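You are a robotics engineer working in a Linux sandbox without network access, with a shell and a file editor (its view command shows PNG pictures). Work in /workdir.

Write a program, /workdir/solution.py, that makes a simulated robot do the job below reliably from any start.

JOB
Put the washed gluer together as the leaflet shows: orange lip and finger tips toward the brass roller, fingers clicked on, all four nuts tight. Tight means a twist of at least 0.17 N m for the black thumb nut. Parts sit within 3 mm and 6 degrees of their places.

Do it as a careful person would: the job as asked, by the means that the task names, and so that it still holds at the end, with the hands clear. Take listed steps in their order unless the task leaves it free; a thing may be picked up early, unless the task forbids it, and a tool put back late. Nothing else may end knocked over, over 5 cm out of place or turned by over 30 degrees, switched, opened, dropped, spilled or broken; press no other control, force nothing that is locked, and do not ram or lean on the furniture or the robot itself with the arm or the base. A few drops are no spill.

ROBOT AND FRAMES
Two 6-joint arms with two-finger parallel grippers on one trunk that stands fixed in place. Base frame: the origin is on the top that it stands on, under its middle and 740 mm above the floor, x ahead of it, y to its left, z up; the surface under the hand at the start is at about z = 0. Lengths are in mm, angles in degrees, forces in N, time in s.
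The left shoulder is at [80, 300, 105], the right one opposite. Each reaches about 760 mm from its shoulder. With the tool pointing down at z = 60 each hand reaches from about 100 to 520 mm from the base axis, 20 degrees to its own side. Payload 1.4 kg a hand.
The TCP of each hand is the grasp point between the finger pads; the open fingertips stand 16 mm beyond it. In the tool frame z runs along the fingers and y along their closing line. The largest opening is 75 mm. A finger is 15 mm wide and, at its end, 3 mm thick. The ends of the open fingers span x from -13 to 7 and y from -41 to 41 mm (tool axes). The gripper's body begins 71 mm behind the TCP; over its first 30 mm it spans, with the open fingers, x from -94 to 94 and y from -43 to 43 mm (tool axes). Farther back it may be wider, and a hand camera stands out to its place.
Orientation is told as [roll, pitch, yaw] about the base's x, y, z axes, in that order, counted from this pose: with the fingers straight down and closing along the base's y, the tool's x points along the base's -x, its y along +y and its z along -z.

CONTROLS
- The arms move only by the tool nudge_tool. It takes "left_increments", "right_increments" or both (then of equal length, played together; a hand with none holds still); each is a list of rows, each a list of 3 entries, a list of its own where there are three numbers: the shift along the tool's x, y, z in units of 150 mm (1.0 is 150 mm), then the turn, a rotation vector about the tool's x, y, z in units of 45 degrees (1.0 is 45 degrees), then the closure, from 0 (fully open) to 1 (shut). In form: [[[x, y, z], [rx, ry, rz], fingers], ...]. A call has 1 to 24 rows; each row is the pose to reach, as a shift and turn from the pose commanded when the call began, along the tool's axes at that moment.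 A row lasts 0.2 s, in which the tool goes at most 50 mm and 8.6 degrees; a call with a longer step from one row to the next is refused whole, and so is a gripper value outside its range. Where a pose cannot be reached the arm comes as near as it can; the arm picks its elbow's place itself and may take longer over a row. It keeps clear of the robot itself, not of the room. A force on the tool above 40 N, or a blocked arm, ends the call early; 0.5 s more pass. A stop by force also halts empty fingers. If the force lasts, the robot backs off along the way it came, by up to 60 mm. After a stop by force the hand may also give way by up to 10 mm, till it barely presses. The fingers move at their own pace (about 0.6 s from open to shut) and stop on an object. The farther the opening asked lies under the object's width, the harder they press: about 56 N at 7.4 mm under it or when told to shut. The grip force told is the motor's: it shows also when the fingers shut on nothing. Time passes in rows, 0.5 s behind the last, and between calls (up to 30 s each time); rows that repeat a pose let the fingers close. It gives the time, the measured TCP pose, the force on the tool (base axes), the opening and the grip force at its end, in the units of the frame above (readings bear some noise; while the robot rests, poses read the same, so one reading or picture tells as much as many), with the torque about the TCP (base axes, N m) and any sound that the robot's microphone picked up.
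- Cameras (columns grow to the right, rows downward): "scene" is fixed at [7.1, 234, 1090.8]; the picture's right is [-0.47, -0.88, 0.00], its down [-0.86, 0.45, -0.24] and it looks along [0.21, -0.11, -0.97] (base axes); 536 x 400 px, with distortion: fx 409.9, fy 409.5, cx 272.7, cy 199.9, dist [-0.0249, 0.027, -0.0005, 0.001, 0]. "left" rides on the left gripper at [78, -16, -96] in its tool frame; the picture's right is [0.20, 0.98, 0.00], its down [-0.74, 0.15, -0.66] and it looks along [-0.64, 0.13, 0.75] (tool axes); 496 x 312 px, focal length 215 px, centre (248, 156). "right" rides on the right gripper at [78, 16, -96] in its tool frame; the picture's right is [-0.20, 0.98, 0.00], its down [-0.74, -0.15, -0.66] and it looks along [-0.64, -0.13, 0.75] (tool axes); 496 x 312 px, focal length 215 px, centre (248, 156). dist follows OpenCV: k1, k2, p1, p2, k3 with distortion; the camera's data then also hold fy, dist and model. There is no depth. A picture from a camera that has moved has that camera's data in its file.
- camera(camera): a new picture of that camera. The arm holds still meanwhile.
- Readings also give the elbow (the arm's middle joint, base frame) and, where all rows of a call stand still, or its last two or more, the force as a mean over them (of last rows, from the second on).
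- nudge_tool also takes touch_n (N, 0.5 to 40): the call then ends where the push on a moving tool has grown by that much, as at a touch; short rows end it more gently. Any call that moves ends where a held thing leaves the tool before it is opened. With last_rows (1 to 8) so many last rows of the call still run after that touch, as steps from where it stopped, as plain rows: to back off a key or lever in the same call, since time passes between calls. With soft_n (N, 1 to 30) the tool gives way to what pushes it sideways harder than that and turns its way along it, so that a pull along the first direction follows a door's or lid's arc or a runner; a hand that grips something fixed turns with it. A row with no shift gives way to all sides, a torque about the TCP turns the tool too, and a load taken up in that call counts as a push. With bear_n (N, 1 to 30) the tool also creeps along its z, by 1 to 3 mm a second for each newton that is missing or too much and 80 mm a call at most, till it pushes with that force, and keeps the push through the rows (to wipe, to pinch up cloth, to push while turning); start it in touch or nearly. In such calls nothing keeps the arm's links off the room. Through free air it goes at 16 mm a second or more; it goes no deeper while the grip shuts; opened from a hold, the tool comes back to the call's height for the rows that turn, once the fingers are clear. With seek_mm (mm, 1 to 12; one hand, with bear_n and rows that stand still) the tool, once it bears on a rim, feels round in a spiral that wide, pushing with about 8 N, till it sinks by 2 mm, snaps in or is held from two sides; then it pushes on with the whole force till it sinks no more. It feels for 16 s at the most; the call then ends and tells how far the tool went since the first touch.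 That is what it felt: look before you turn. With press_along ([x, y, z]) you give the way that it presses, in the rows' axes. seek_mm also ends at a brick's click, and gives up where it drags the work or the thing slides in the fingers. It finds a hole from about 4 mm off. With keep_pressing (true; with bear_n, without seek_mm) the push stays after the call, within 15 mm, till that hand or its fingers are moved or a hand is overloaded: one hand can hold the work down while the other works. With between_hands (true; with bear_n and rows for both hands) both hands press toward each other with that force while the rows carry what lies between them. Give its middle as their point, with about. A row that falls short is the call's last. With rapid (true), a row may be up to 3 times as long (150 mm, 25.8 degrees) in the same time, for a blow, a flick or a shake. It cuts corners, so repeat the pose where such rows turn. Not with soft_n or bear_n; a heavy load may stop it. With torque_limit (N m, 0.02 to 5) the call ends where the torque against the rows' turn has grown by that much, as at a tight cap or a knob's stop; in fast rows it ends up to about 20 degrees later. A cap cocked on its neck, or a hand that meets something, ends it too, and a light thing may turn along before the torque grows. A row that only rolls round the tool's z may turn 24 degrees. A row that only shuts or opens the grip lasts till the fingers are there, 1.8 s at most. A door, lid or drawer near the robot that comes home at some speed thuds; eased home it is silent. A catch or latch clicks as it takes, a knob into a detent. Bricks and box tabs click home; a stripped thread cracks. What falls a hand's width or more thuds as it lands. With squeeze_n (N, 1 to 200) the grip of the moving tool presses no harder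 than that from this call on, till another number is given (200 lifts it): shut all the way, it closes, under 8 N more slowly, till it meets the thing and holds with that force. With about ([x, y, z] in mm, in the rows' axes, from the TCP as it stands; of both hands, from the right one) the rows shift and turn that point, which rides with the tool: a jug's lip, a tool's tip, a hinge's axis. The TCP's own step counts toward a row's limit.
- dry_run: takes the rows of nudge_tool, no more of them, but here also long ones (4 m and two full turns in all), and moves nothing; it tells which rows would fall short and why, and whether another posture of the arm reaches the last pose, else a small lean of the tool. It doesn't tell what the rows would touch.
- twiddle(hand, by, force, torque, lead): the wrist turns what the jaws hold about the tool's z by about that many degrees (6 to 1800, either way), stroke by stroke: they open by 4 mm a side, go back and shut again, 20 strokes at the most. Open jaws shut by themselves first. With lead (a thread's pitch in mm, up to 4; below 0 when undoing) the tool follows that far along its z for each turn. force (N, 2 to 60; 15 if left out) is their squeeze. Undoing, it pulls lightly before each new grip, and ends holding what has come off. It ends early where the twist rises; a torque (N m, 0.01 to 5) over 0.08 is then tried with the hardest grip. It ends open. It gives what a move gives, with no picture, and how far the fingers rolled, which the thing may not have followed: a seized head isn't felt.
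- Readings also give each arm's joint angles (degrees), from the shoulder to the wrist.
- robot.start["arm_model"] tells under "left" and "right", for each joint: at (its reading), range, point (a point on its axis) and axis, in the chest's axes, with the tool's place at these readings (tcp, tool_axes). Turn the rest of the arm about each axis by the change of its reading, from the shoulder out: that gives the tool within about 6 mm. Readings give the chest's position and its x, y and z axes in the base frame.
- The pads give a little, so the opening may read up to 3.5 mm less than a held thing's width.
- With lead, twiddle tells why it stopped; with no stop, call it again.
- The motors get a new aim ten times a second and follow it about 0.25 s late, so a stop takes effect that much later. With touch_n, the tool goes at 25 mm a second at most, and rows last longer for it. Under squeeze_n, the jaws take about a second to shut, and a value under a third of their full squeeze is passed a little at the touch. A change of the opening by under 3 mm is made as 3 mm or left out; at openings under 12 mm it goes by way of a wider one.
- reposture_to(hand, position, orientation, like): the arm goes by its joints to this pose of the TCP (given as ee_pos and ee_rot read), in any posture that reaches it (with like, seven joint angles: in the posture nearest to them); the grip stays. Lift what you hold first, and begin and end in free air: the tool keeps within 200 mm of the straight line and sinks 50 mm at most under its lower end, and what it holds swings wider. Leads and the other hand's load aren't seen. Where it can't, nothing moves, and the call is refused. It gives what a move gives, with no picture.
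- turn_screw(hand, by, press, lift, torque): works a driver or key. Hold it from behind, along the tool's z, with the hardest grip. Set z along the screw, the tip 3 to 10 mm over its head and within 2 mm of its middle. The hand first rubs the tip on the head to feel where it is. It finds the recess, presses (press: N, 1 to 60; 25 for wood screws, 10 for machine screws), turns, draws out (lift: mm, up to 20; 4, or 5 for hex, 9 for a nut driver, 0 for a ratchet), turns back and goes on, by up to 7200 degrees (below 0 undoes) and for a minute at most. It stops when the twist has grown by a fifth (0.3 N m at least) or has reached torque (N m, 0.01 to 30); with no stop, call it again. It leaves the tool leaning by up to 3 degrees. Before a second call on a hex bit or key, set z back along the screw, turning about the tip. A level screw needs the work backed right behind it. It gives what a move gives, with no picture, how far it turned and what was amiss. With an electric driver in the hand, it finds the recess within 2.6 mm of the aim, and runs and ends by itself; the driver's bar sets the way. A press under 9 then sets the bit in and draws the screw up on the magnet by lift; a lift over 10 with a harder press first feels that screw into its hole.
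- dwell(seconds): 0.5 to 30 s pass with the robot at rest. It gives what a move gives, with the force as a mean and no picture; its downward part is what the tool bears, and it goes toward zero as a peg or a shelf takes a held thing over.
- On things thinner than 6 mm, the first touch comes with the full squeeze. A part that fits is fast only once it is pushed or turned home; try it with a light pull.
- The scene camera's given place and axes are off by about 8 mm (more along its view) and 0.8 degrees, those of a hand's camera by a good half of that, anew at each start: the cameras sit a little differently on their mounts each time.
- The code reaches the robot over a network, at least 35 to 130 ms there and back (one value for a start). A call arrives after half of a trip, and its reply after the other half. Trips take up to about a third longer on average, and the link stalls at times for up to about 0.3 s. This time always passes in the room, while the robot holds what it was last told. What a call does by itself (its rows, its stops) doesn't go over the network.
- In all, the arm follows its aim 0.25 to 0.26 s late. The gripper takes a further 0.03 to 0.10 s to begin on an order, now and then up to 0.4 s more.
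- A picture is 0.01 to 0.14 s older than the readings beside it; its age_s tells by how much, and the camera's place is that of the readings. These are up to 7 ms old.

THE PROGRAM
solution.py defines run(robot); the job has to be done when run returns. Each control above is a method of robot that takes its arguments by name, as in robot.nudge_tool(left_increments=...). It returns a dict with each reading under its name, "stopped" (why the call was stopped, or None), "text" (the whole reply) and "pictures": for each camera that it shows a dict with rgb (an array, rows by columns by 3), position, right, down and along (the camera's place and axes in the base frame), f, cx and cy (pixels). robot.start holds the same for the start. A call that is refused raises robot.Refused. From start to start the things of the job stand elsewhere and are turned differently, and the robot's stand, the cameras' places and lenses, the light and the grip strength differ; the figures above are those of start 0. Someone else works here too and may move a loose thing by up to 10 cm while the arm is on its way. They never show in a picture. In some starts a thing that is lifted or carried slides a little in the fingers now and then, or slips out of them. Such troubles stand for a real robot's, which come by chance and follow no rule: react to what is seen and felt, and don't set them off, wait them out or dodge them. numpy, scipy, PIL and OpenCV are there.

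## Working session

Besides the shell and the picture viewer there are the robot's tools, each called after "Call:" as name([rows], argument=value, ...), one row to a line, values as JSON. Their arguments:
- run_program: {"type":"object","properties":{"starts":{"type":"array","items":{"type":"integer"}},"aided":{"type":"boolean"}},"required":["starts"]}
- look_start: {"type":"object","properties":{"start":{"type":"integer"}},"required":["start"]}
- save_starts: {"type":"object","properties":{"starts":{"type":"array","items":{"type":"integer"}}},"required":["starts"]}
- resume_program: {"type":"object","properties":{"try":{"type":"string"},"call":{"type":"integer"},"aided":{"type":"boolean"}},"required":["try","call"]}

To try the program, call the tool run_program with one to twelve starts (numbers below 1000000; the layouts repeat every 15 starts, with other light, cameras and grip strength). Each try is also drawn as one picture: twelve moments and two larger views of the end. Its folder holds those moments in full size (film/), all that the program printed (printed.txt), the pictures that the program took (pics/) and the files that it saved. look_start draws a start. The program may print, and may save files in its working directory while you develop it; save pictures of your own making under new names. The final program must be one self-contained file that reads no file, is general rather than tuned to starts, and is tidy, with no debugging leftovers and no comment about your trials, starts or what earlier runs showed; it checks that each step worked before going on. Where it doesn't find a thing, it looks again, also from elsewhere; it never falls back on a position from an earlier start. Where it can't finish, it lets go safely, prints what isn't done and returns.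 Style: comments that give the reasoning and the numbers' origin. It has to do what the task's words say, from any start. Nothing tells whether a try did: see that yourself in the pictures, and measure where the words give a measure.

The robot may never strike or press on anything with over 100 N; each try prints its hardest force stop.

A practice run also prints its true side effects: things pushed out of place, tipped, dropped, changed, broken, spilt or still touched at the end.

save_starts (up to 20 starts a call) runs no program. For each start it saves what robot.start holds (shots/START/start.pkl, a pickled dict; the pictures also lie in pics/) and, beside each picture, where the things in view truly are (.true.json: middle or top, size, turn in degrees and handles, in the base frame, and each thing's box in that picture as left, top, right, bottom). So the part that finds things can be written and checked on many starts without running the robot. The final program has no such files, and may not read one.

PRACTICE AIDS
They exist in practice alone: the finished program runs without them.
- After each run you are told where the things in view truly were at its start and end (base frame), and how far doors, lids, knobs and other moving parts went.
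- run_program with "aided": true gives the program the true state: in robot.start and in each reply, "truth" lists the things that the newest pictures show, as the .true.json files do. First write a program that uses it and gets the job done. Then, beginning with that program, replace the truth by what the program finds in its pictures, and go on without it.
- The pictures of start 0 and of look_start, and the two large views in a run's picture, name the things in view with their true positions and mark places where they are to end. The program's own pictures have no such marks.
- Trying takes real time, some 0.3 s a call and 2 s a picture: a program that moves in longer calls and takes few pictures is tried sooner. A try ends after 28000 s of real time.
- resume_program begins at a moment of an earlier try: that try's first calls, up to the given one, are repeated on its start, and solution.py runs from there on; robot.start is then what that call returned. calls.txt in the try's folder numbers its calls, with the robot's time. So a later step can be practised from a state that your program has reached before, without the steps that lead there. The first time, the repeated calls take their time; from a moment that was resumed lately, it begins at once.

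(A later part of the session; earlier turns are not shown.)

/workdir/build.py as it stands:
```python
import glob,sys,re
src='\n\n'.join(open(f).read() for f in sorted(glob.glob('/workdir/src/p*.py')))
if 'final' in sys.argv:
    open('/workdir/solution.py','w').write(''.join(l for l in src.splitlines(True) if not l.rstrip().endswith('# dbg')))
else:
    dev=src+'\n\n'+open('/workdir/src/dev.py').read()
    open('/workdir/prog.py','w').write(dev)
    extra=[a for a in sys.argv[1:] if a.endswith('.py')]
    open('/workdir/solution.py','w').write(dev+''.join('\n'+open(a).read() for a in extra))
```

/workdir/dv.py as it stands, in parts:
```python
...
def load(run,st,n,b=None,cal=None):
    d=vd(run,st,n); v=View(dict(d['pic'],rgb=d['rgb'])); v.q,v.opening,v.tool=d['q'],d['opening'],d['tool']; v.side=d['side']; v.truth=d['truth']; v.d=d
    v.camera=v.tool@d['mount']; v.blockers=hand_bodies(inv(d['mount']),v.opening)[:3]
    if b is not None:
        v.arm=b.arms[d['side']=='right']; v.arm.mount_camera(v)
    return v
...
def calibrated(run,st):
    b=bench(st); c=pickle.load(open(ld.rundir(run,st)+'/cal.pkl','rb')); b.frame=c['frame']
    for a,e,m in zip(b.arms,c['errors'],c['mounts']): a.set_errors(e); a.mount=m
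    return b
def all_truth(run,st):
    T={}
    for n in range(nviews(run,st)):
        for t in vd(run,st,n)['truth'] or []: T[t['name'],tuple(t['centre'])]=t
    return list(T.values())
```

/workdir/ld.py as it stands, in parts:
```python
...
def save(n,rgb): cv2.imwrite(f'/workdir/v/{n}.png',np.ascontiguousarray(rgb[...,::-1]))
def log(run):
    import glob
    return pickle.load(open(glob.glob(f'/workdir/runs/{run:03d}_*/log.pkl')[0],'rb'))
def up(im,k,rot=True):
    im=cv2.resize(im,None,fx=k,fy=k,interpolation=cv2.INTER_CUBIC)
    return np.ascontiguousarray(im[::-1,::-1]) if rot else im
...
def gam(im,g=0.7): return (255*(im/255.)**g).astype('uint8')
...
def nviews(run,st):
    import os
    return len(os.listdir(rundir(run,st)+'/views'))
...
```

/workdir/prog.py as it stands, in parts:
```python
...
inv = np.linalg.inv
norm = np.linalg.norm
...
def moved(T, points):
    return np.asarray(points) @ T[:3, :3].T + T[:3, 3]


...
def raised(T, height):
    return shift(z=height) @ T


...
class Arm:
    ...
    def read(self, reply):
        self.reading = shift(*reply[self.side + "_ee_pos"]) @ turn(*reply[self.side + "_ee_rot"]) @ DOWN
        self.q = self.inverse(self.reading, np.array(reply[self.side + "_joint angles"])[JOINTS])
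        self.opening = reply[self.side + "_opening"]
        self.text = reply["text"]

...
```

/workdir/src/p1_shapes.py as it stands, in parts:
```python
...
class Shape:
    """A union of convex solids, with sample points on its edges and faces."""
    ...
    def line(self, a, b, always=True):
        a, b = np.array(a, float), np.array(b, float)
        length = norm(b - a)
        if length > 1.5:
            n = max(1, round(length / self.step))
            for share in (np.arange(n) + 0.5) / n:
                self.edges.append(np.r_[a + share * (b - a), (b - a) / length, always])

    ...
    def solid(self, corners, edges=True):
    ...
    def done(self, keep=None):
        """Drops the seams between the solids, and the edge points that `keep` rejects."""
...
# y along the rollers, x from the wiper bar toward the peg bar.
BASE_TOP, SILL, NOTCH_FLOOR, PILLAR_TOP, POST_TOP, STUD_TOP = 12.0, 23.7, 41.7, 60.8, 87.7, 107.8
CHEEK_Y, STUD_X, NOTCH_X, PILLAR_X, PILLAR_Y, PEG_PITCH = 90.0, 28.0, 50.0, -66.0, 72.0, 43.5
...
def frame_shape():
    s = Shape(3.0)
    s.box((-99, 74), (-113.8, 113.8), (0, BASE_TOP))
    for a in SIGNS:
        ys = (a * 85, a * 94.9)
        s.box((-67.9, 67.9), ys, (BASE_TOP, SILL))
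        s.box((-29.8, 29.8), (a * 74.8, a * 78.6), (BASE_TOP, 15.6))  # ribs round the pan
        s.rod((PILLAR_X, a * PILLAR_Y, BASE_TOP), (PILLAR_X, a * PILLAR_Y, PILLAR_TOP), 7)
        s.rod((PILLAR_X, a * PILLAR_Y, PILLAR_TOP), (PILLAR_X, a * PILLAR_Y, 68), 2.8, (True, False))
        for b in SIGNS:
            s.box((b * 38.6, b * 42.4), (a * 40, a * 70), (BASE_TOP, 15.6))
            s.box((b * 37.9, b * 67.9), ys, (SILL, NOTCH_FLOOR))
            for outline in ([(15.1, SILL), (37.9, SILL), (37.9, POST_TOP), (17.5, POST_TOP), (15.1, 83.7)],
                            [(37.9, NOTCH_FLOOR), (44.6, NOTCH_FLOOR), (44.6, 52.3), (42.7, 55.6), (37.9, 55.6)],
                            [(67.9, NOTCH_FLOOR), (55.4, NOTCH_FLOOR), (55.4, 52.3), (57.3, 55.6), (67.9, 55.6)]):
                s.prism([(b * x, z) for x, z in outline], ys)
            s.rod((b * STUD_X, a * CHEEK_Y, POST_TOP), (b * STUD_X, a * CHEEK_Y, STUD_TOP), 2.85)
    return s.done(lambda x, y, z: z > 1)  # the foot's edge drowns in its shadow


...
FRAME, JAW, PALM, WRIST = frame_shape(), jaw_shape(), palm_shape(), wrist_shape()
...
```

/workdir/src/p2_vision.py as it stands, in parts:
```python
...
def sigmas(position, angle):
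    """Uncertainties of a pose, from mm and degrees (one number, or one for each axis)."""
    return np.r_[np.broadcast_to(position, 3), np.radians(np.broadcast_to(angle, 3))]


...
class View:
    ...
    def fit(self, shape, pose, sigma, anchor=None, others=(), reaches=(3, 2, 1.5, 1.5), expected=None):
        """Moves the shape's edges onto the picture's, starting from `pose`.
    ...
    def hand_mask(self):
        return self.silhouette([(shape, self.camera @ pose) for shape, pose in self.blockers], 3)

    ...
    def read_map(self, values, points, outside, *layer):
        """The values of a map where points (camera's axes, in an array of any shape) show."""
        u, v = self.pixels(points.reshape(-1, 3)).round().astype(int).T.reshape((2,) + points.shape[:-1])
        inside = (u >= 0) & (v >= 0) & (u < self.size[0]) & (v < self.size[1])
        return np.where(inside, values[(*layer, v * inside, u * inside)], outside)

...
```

```bash
cd /workdir && cat > t7.py <<'EOF'
from dv import *
S={}
for run,sts in ((11,(23,17)),(12,(15,16,20,21,22,23,25,27))):
  for st in sts:
    for t in all_truth(run,st): S[t['name']]=t
for t in S.values(): print(t)
EOF
python3 t7.py; grep -o 'gluer frame[^}]*' -r runs/011_start23/ --include=*.json --include=*.txt | head -3; ls runs/011_start23 runs/011_start23/film
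```

```text
{'name': 'bronze bearing', 'centre': [231.0, 488.0, 15.0], 'size': [19.0, 38.0, 30.0], 'yaw': -79.0, 'tilt': 0, 'foot_top_z': [0.0, 30.0]}
{'name': 'nylon bearing', 'centre': [537.0, -261.0, 16.0], 'size': [19.0, 38.0, 32.0], 'yaw': -99.0, 'tilt': 0, 'foot_top_z': [0.0, 32.0]}
{'name': 'red cheek cap', 'centre': [170.0, -327.0, 5.0], 'size': [18.0, 78.0, 10.0], 'yaw': -110.0, 'tilt': 0, 'foot_top_z': [0.0, 10.0]}
{'name': 'steel glue pan', 'centre': [207.0, 294.0, 12.0], 'size': [148.0, 76.0, 24.0], 'yaw': -90.0, 'tilt': 0, 'foot_top_z': [0.0, 24.0]}
{'name': 'brass glue roller', 'centre': [324.0, 315.0, 25.0], 'size': [200.0, 40.0, 40.0], 'yaw': -90.0, 'tilt': 4, 'foot_top_z': [4.0, 46.0]}
{'name': 'black rubber roller', 'centre': [396.0, 315.0, 25.0], 'size': [200.0, 28.0, 28.0], 'yaw': -90.0, 'tilt': 4, 'foot_top_z': [10.0, 40.0]}
{'name': 'orange wiper bar', 'centre': [295.0, -189.0, 8.0], 'size': [196.0, 37.0, 16.0], 'yaw': -85.0, 'tilt': 0, 'foot_top_z': [0.0, 16.0]}
{'name': 'peg bar', 'centre': [448.0, -201.0, 11.0], 'size': [196.0, 16.0, 22.0], 'yaw': -87.0, 'tilt': 0, 'foot_top_z': [0.0, 23.0]}
{'name': 'steel feed plate', 'centre': [161.0, -142.0, 7.0], 'size': [164.0, 56.0, 14.0], 'yaw': -86.0, 'tilt': 0, 'foot_top_z': [0.0, 14.0]}
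{'name': 'black thumb nut', 'centre': [225.0, -85.0, 7.0], 'size': [25.0, 24.0, 13.0], 'yaw': -77.0, 'tilt': 0, 'foot_top_z': [0.0, 13.0]}
{'name': 'brass stripper finger', 'centre': [427.0, -123.0, 7.0], 'size': [14.0, 43.0, 14.0], 'yaw': 14.0, 'tilt': 0, 'foot_top_z': [0.0, 14.0]}
runs/011_start23:
calls.txt
film
film.png
notes.txt
pics
printed.txt
solution.py
views

runs/011_start23/film:
00_0s.png
01_0s.png
02_7s.png
03_7s.png
04_13s.png
05_13s.png
06_18s.png
07_18s.png
08_24s.png
09_24s.png
10_29s.png
11_29s.png
```

```bash
cd /workdir && cat > t9.py <<'EOF'
from dv import *
out=pickle.load(open('t8.pkl','rb'))
Z={}
for st in (15,16,20,21,22,23,25,27):
    b=calibrated(12,st); V=[load(12,st,n,b) for n in range(nviews(12,st))]
    for k in ('black thumb nut','brass stripper finger','peg bar','brass glue roller'):
      G={}
      for x in out[k]:
        if x['st']!=st or x['share']<.7: continue
        v=V[x['n']]; f=v.fit(FRAME,b.frame,sigmas(8,3),v.tool,reaches=(6,5,4,3,2,1.5,1.5))
        if f.share<.75 or f.count<500: continue
        D=inv(f.pose); p=moved(D@x['pose'],[0,0,0 if 'roller' in k else 10]); c=moved(D,v.camera[:3,3]); d=(p-c)/norm(p-c)
        G.setdefault(tuple(x['P'][:2,3].round()),[]).append((p,d))
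      for g in G.values():
        A=sum(np.eye(3)-np.outer(d,d) for p,d in g)
        if np.linalg.eigvalsh(A)[0]>.15: X=np.linalg.solve(A,sum((np.eye(3)-np.outer(d,d))@p for p,d in g)); Z.setdefault(k,[]).append(X[2]-(25 if 'roller' in k else 10))
for k,z in Z.items(): print(k,np.array(z))
L=ld.log(5)
save('a',tiles([ld.up(ld.gam(L[i]['pic']['rgb']),4)[a:a+420,c:c+700] for i,a,c in((74,500,850),(12,800,550))],2))
EOF
time python3 t9.py
```

```text
black thumb nut [-2.13 -2.21 -2.19 -1.9  -1.86 -1.74 -1.98 -1.84 -1.91 -1.95 -2.04 -2.01 -2.37 -2.35 -2.05 -1.97 -2.11 -1.98 -2.01 -2.18 -2.16 -2.21 -2.22 -2.54 -2.48 -2.18 -2.59 -2.11 -2.45]
peg bar [-2.25 -3.47 -2.94 -2.66 -1.97]
brass stripper finger [-2.09 -2.13 -1.26 -1.82 -2.86]
brass glue roller [-2.8]
real	0m12.823s
user	0m9.992s
sys	0m0.201s
```

View /workdir/v/a.png

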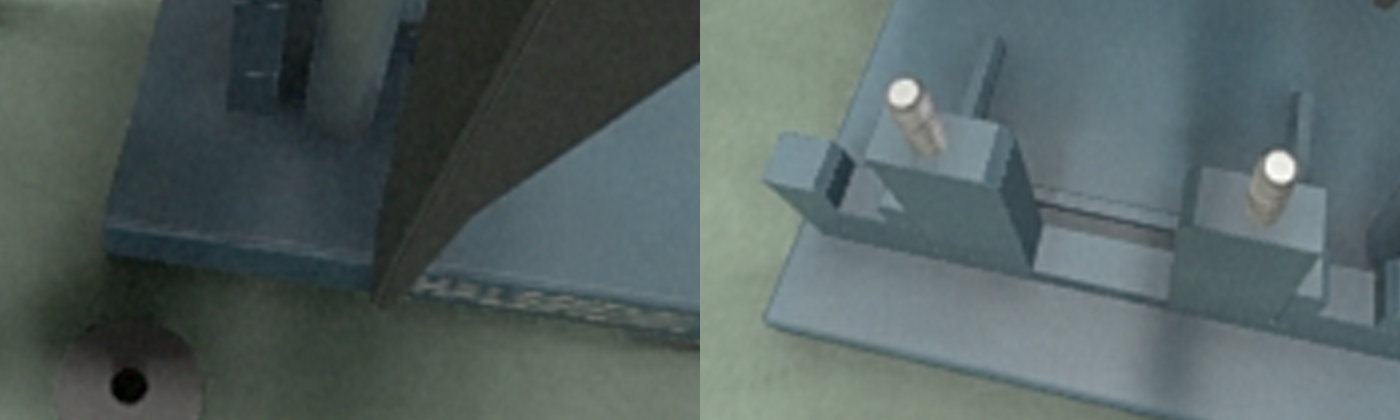

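```bash
cd /workdir && python3 - <<'EOF'
p='/workdir/src/p1_shapes.py'; s=open(p).read()
s=s.replace("= 12.0, 23.7, 41.7, 60.8, 87.7, 107.8","= 14.1, 25.8, 43.8, 62.9, 89.8, 109.9")
s=s.replace("(BASE_TOP, 15.6)","(BASE_TOP, 17.7)").replace("PILLAR_Y, 68), 2.8","PILLAR_Y, 70), 2.8").replace("(15.1, 83.7)","(15.1, 85.8)").replace("52.3","54.4").replace("55.6)","57.7)")
open(p,'w').write(s)
EOF
python3 build.py
cat > t9.py <<'EOF'
from dv import *
from scipy.optimize import minimize
ims=[]
def board(w,h,lean):
    s=Shape(8.); a=np.radians(lean); x,z=h*np.sin(a),h*np.cos(a)
    s.solid([(i*x+d,y,i*z) for i in(0,1) for d in(0,3) for y in(-w/2,w/2)],edges=False)
    for y in(-w/2,w/2): s.line((-.1,y,0),(x-.1,y,z))
    for i in(0,1): s.line((i*x-.1,-w/2,i*z),(i*x-.1,w/2,i*z))
    return s.done()
for st in (15,21,27):
    b=calibrated(12,st); b.frame=raised(b.frame,-2.1); N=nviews(12,st); V=[load(12,st,n,b) for n in range(N) ]; V=[v for v in V if v.opening>70]
    # top view mosaic
    xs,ys=np.meshgrid(np.arange(700,350,-1.5),np.arange(450,-400,-1.5),indexing='ij'); P=np.c_[xs.ravel(),ys.ravel(),xs.ravel()*0-2]
    A=[]
    for v in V:
        c=moved(inv(v.camera),P); w=np.where(v.hand_mask(),np.nan,1)
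        A.append(np.stack([v.read_map(v.colour[...,k]*w,c,np.nan) for k in range(3)],-1))
    m=np.nan_to_num(np.nanmedian(A,0)).reshape(xs.shape+(3,)); g=m[...,2]
    ims.append(np.clip(110*np.exp(np.dstack([g+m[...,0]-.16,g,g+m[...,1]-.13])),0,255).astype('uint8'))
save('a',tiles(ims,3))
EOF
time python3 t9.py 2>/dev/null
```

```text
real	0m6.831s
user	0m7.188s
sys	0m1.195s
```

View /workdir/v/a.png

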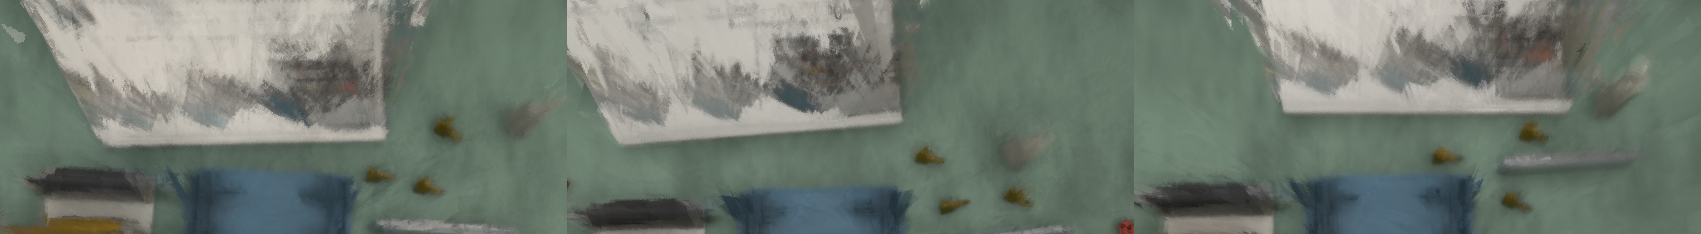

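```bash
cd /workdir && ls && ls src runs && cat build.py && cat src/p0_head.py
```

```text
__pycache__
build.py
dv.py
e1.py
ex.py
fm.py
gm.pkl
gm.py
kin.py
ld.py
mask5.pkl
meas.py
pics
pm.py
prog.py
runs
shots
solution.py
src
start0
t1.pkl
t1.py
t2.pkl
t2.py
t3.pkl
t3.py
t4.pkl
t4.py
t5.py
t6.py
t7.py
t8.pkl
t8.py
t9.py
v
runs:
002_start1
003_start4
004_start4
005_start4
006_start0
006_start1
006_start4
006_start7
007_start4
007_start7
008_start4
008_start7
009_start4
010_start4
011_start15
011_start16
011_start17
011_start18
011_start20
011_start21
011_start22
011_start23
012_start15
012_start16
012_start20
012_start21
012_start22
012_start23
012_start25
012_start27

src:
dev.py
p0_head.py
p1_shapes.py
p2_vision.py
p3_arm.py
p5_bench.py
import glob,sys,re
src='\n\n'.join(open(f).read() for f in sorted(glob.glob('/workdir/src/p*.py')))
if 'final' in sys.argv:
    open('/workdir/solution.py','w').write(''.join(l for l in src.splitlines(True) if not l.rstrip().endswith('# dbg')))
else:
    dev=src+'\n\n'+open('/workdir/src/dev.py').read()
    open('/workdir/prog.py','w').write(dev)
    extra=[a for a in sys.argv[1:] if a.endswith('.py')]
    open('/workdir/solution.py','w').write(dev+''.join('\n'+open(a).read() for a in extra))
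"""Assembles the wrap gluer in the order of its leaflet.

The arms' readings are off by millimetres and degrees, while the fits leave about half a millimetre.
So every part, the frame and the robot's own fingers are described as solids, and their edges are
fitted to the hand cameras' pictures. A held part is steered by where it is seen against the frame.

Lengths are in mm, forces in N; angles are in degrees unless they are rotation vectors (radians).
Poses are 4 x 4 matrices.
"""
import cv2
import numpy as np
from scipy.spatial import ConvexHull
from scipy.spatial.transform import Rotation

inv = np.linalg.inv
norm = np.linalg.norm


class Trouble(Exception):
    """A step did not work out; the caller looks again and retries, or gives up."""


# ---------------------------------------------------------------------------------------------
# Poses
# ---------------------------------------------------------------------------------------------

def twist(x):
    """The pose with shift x[:3] and rotation vector x[3:]."""
    T = np.eye(4)
    T[:3, :3] = cv2.Rodrigues(np.array(x[3:], float))[0]
    T[:3, 3] = x[:3]
    return T


def untwist(T):
    return np.concatenate([T[:3, 3], cv2.Rodrigues(T[:3, :3].copy())[0][:, 0]])


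def skew(v):
    return np.array([[0, -v[2], v[1]], [v[2], 0, -v[0]], [-v[1], v[0], 0]])


def adjoint(T):
    """Takes a small motion (shift, rotation vector) from the pose's own axes into the outer ones."""
    R = T[:3, :3]
    return np.block([[R, skew(T[:3, 3]) @ R], [np.zeros((3, 3)), R]])


def shift(x=0.0, y=0.0, z=0.0):
    return twist([x, y, z, 0, 0, 0])


def turn(roll=0.0, pitch=0.0, yaw=0.0):
    T = np.eye(4)
    T[:3, :3] = Rotation.from_euler("xyz", [roll, pitch, yaw], degrees=True).as_matrix()
    return T


def moved(T, points):
    return np.asarray(points) @ T[:3, :3].T + T[:3, 3]


def about(point, T):
    """The motion T with its turn taken about `point`."""
    return shift(*point) @ T @ shift(*-np.asarray(point))


def raised(T, height):
    return shift(z=height) @ T


def yaw_of(T):
    return np.degrees(np.arctan2(T[1, 0], T[0, 0]))


def tilt_of(T):
    return np.degrees(np.arccos(np.clip(T[2, 2], -1, 1)))


def gap(A, B):
    """Distance and angle between two poses."""
    x = untwist(inv(A) @ B)
    return norm(x[:3]), np.degrees(norm(x[3:]))


def blend(A, B, share):
    x = untwist(inv(A) @ B)
    return A @ twist(x * share)


DOWN = turn(pitch=180)  # the tool's axes with the fingers straight down


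def tool_pose(position, yaw=0.0, lean=0.0):
    """Fingers down, leaning away from the camera by `lean`; the camera looks toward `yaw`."""
    return shift(*position) @ turn(pitch=-lean, yaw=yaw) @ DOWN
```

```bash
cd /workdir && cat src/p1_shapes.py
```

```text
# ---------------------------------------------------------------------------------------------
# Shapes
# ---------------------------------------------------------------------------------------------

class Shape:
    """A union of convex solids, with sample points on its edges and faces."""

    def __init__(self, step):
        self.step = step  # spacing of the edge samples
        self.solids = []  # (planes, centre, radius)
        self.corners_by_solid = []
        self.rods = []  # cylinders, whose side edges depend on the viewpoint
        self.edges = []  # rows of point, tangent, flag for edges that count even on a flat face
        self.faces = []  # rows of point, normal

    def line(self, a, b, always=True):
        a, b = np.array(a, float), np.array(b, float)
        length = norm(b - a)
        if length > 1.5:
            n = max(1, round(length / self.step))
            for share in (np.arange(n) + 0.5) / n:
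                self.edges.append(np.r_[a + share * (b - a), (b - a) / length, always])

    def ring(self, centre, radius, axis=2):
        u, v = np.eye(3)[(axis + 1) % 3], np.eye(3)[(axis + 2) % 3]
        for t in np.linspace(0, 2 * np.pi, max(12, int(2 * np.pi * radius / self.step)), endpoint=False):
            c, s = np.cos(t), np.sin(t)
            self.edges.append(np.r_[centre + radius * (c * u + s * v), c * v - s * u, 1])

    def solid(self, corners, edges=True):
        corners = np.array(corners, float)
        self.corners_by_solid.append(corners)
        hull = ConvexHull(corners)
        planes = hull.equations
        centre = corners.mean(0)
        distinct = np.unique(planes.round(4), axis=0, return_index=True)[1]
        self.solids.append((planes[distinct], centre, norm(corners - centre, axis=1).max()))
        spread = np.random.default_rng(0)
        for i, triangle in enumerate(hull.simplices):
            a, b, c = corners[triangle]
            count = int(norm(np.cross(b - a, c - a)) / (4 * self.step ** 2) + spread.random())
            for weights in spread.dirichlet([1.5] * 3, count):
                self.faces.append(np.r_[weights @ corners[triangle], planes[i, :3]])
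            for j in hull.neighbors[i]:
                if edges and j > i and planes[i, :3] @ planes[j, :3] < 0.95:
                    self.line(*corners[np.intersect1d(triangle, hull.simplices[j])], always=False)

    def box(self, xs, ys, zs, edges=True):
        self.solid([(x, y, z) for x in xs for y in ys for z in zs], edges)

    def prism(self, outline_xz, ys):
        self.solid([(x, y, z) for x, z in outline_xz for y in ys])

    def rod(self, start, end, radius, rings=(True, True)):
        start, end = np.array(start, float), np.array(end, float)
        axis = int(np.argmax(abs(end - start)))
        t = np.arange(16) * np.pi / 8
        rim = radius * np.roll(np.c_[0 * t, np.cos(t), np.sin(t)], axis, axis=1)
        self.solid(np.vstack([start + rim, end + rim]), edges=False)
        self.rods.append((start, end, radius))
        for centre, drawn in zip((start, end), rings):
            if drawn:
                self.ring(centre, radius, axis)

    def done(self, keep=None):
        """Drops the seams between the solids, and the edge points that `keep` rejects."""
        edges, faces = np.array(self.edges).reshape(-1, 7), np.array(self.faces)
        self.corners = np.vstack(self.corners_by_solid)
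        self.centre = (self.corners.min(0) + self.corners.max(0)) / 2
        self.half = self.corners.max(0) - self.centre
        self.radius = norm(self.corners - self.centre, axis=1).max()
        self.faces = faces[self.distance(faces[:, :3] + 0.1 * faces[:, 3:]) > 0]
        self.skin = np.vstack([edges[:, :3], self.faces[:, :3]])
        # Around a seam, half of a small circle lies inside the material.
        u = np.cross(edges[:, 3:6], [0.31, 0.57, 0.76])
        u /= norm(u, axis=1, keepdims=True)
        v = np.cross(edges[:, 3:6], u)
        inside = sum(self.distance(edges[:, :3] + 0.2 * (u * np.cos(t) + v * np.sin(t))) < 0
                     for t in (np.arange(24) + 0.37) * np.pi / 12)
        real = ((abs(inside - 12) > 1) | (edges[:, 6] > 0)) & (inside < 23)
        if keep:
            real &= keep(*edges[:, :3].T)
        self.edges = edges[real, :6]
        return self

    def distance(self, points, far=10.0):
        """A lower bound of the points' distance from the shape, negative inside, at most `far`."""
        result = np.full(len(points), far)
        close = np.flatnonzero((abs(points - self.centre) < self.half + far).all(1))
        for planes, centre, radius in self.solids if len(close) else ():
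            near = close[((points[close] - centre) ** 2).sum(1) < (radius + far) ** 2]
            if len(near):
                result[near] = np.minimum(result[near], (points[near] @ planes[:, :3].T + planes[:, 3]).max(1))
        return result

    def hides(self, eye, points, grow=-0.08):
        """Which points the shape, thickened by `grow`, hides from the eye."""
        rays = points - eye
        units = rays / norm(rays, axis=1, keepdims=True)
        hidden = np.zeros(len(points), bool)
        for planes, centre, radius in self.solids:
            to_centre = centre - eye
            near = to_centre @ to_centre - (units @ to_centre) ** 2 < (radius + 2 * abs(grow)) ** 2
            near &= ~hidden
            if near.any():
                rate = rays[near] @ planes[:, :3].T + 1e-12
                t = -(planes[:, :3] @ eye + planes[:, 3] - grow) / rate
                hidden[near] = np.where(rate < 0, t, 0).max(1) < np.where(rate > 0, t, 1).min(1).clip(max=1)
        return hidden

    def outline(self, eye):
        """The edge samples (point, tangent) that can be seen from the eye."""
        rows = [self.edges]
        for start, end, radius in self.rods:
            length = norm(end - start)
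            axis = (end - start) / length
            out = eye - start - (eye - start) @ axis * axis
            if norm(out) > 1.05 * radius:
                n = max(1, int(length / self.step))
                line = start + np.outer((np.arange(n) + 0.5) / n, end - start)
                c, out = radius / norm(out), out / norm(out)
                for side in (1, -1):
                    offset = radius * (c * out + side * np.sqrt(1 - c * c) * np.cross(axis, out))
                    rows.append(np.c_[line + offset, np.tile(axis, (n, 1))])
        rows = np.vstack(rows)
        return rows[~self.hides(eye, rows[:, :3])]


# The measures below were taken from close pictures of the kit. Every part has its origin at the
# middle of its underside (the rollers on their axis), and the frame's axes once it is in place:
# y along the rollers, x from the wiper bar toward the peg bar.
BASE_TOP, SILL, NOTCH_FLOOR, PILLAR_TOP, POST_TOP, STUD_TOP = 14.1, 25.8, 43.8, 62.9, 89.8, 109.9
CHEEK_Y, STUD_X, NOTCH_X, PILLAR_X, PILLAR_Y, PEG_PITCH = 90.0, 28.0, 50.0, -66.0, 72.0, 43.5
SIGNS = (1, -1)


def frame_shape():
    s = Shape(3.0)
    s.box((-99, 74), (-113.8, 113.8), (0, BASE_TOP))
    for a in SIGNS:
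        ys = (a * 85, a * 94.9)
        s.box((-67.9, 67.9), ys, (BASE_TOP, SILL))
        s.box((-29.8, 29.8), (a * 74.8, a * 78.6), (BASE_TOP, 17.7))  # ribs round the pan
        s.rod((PILLAR_X, a * PILLAR_Y, BASE_TOP), (PILLAR_X, a * PILLAR_Y, PILLAR_TOP), 7)
        s.rod((PILLAR_X, a * PILLAR_Y, PILLAR_TOP), (PILLAR_X, a * PILLAR_Y, 70), 2.8, (True, False))
        for b in SIGNS:
            s.box((b * 38.6, b * 42.4), (a * 40, a * 70), (BASE_TOP, 17.7))
            s.box((b * 37.9, b * 67.9), ys, (SILL, NOTCH_FLOOR))
            for outline in ([(15.1, SILL), (37.9, SILL), (37.9, POST_TOP), (17.5, POST_TOP), (15.1, 85.8)],
                            [(37.9, NOTCH_FLOOR), (44.6, NOTCH_FLOOR), (44.6, 54.4), (42.7, 57.7), (37.9, 57.7)],
                            [(67.9, NOTCH_FLOOR), (55.4, NOTCH_FLOOR), (55.4, 54.4), (57.3, 57.7), (67.9, 57.7)]):
                s.prism([(b * x, z) for x, z in outline], ys)
            s.rod((b * STUD_X, a * CHEEK_Y, POST_TOP), (b * STUD_X, a * CHEEK_Y, STUD_TOP), 2.85)
    return s.done(lambda x, y, z: z > 1)  # the foot's edge drowns in its shadow


def bearing_shape(floor, height):
    s = Shape(1.5)
    s.box((-14.7, 14.7), (-9.5, 9.5), (0, floor))
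    for a in SIGNS:
        s.prism([(a * 5.4, floor), (a * 14.7, floor), (a * 14.7, height), (a * 7.5, height),
                 (a * 5.4, height - 3.2)], (-9.5, 9.5))
        for b in SIGNS:
            s.box((a * 14.7, a * 19), (b * 5.4, b * 9.5), (0, height))
    return s.done()


def finger_shape():
    s = Shape(1.2)
    s.box((-8.9, 8.9), (-6.9, 6.9), (0, 13.7))
    s.prism([(-8.9, 0.5), (-8.9, 6.4), (-34, 3.2), (-34, 1.5)], (-3, 3))
    s.ring((0, 0, 13.7), 3.15)
    return s.done(lambda x, y, z: (x > -9) | (z > 2.5))


def bar_shape(with_lip):
    s = Shape(2.0)
    s.box((-7.9, 7.9), (-84.2, 84.2), (0, 16))
    for a in SIGNS:
        s.box((-4.9, 4.9), (a * 84.2, a * 98), (3, 13))
    if with_lip:
        s.prism([(7.9, 4.2), (7.9, 8.2), (29.9, 5.4), (29.9, 4.2)], (-63.7, 63.7))
    else:
        for y in (-PEG_PITCH, 0, PEG_PITCH):
            s.rod((0, y, 16), (0, y, 22), 2.35)
    # The steel's sides mirror what lies round them, so only the upper edges show.
    return s.done(lambda x, y, z: (z > 12.9) | ((x > 8) & (z > 5)))


def cap_shape():
    s = Shape(1.5)
    s.box((-39, 39), (-8.9, 8.9), (0, 9.5))
    for a in SIGNS:
        s.ring((a * STUD_X, 0, 9.5), 3.45)
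    return s.done()


def nut_shape():
    s = Shape(1.2)
    s.rod((0, 0, 0), (0, 0, 12.8), 12.2)
    s.ring((0, 0, 12.8), 3.0)
    return s.done()


def plate_shape():
    s = Shape(2.0)
    s.box((-28, 28), (-82, 82), (0, 4))
    for a in SIGNS:
        s.box((-28, 28), (a * 61.3, a * 64.3), (4, 14))
        s.ring((0, a * PILLAR_Y, 4), 3.35)
    return s.done(lambda x, y, z: z > 3.9)


def pan_shape():
    s = Shape(2.5)
    s.box((-38, 38), (-74, 74), (0, 2), edges=False)
    for a in SIGNS:
        s.box((a * 36, a * 38), (-74, 74), (0, 24), edges=False)
        s.box((-38, 38), (a * 72, a * 74), (0, 24), edges=False)
        for inset in (-0.1, 2.1):  # the rim's two edges, short of the round corners
            s.line((a * (38 - inset), -67, 24.1), (a * (38 - inset), 67, 24.1))
            s.line((-31, a * (74 - inset), 24.1), (31, a * (74 - inset), 24.1))
    return s.done()


def roller_shape(radius, shoulder):
    s = Shape(2.0)
    s.rod((0, -65.8, 0), (0, 65.8, 0), radius)
    for a in SIGNS:
        s.rod((0, a * 65.8, 0), (0, a * 80, 0), shoulder)
        s.rod((0, a * 80, 0), (0, a * 100, 0), 5)
    return s.done()


def jaw_shape():
    """One gripper finger in the tool's axes, with y counted from its pad."""
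    s = Shape(1.5)
    sections = [[(x0, y0, z), (7, y0, z), (7, y1, z), (x0, y1, z)] for z, x0, y0, y1 in (
        (16, -3.8, 0, 2.5), (6, -13.6, 0.1, 4.6), (-8, -26.7, 0.85, 6.9), (-25, -42, 1.9, 13.6),
        (-45, -60, 3.1, 22.2), (-62, -85, 4, 29))]
    for lower, upper in zip(sections, sections[1:]):
        s.solid(lower + upper, edges=False)
        for a, b in zip(lower, upper):
            s.line(a, b)
    for a, b in zip(sections[0], np.roll(sections[0], 1, axis=0)):
        s.line(a, b)
    return s.done(lambda x, y, z: z > -45)


def palm_shape():
    """The racks and rails behind the fingers."""
    s = Shape(4.0)
    s.box((-94, 8), (-60, 60), (-100, -61))
    return s.done()


def wrist_shape():
    """The camera on its stalk and the wrist's motors, generously."""
    s = Shape(6.0)
    s.box((8, 95), (-32, 32), (-120, -78))
    s.box((-85, 8), (-40, 40), (-230, -100))
    return s.done()


def post_shape(radius, height):
    s = Shape(6.0)
    s.rod((0, 0, 0), (0, 0, height), radius)
    return s.done()


FRAME, JAW, PALM, WRIST = frame_shape(), jaw_shape(), palm_shape(), wrist_shape()


def jaw_poses(opening):
    return [shift(y=opening / 2), shift(y=-opening / 2) @ np.diag([1.0, -1, 1, 1])]


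def hand_bodies(tool, opening):
    return [(JAW, tool @ jaw) for jaw in jaw_poses(opening)] + [(PALM, tool), (WRIST, tool)]


def clearance(bodies, obstacles, far=10.0):
    """The least distance between two lists of (shape, pose), at most `far`."""
    least = far
    for a, pose_a in bodies:
        back = inv(pose_a)
        for b, pose_b in obstacles:
            b_in_a = back @ pose_b
            # Most pairs are settled by their bounding boxes.
            if (abs(moved(b_in_a, b.centre) - a.centre) < a.half + abs(b_in_a[:3, :3]) @ b.half + far).all():
                least = min(least, a.distance(moved(b_in_a, b.skin), far).min(),
                            b.distance(moved(inv(b_in_a), a.skin), far).min())
    return least


def lowest(bodies):
    return min(moved(pose, shape.corners)[:, 2].min() for shape, pose in bodies)
```

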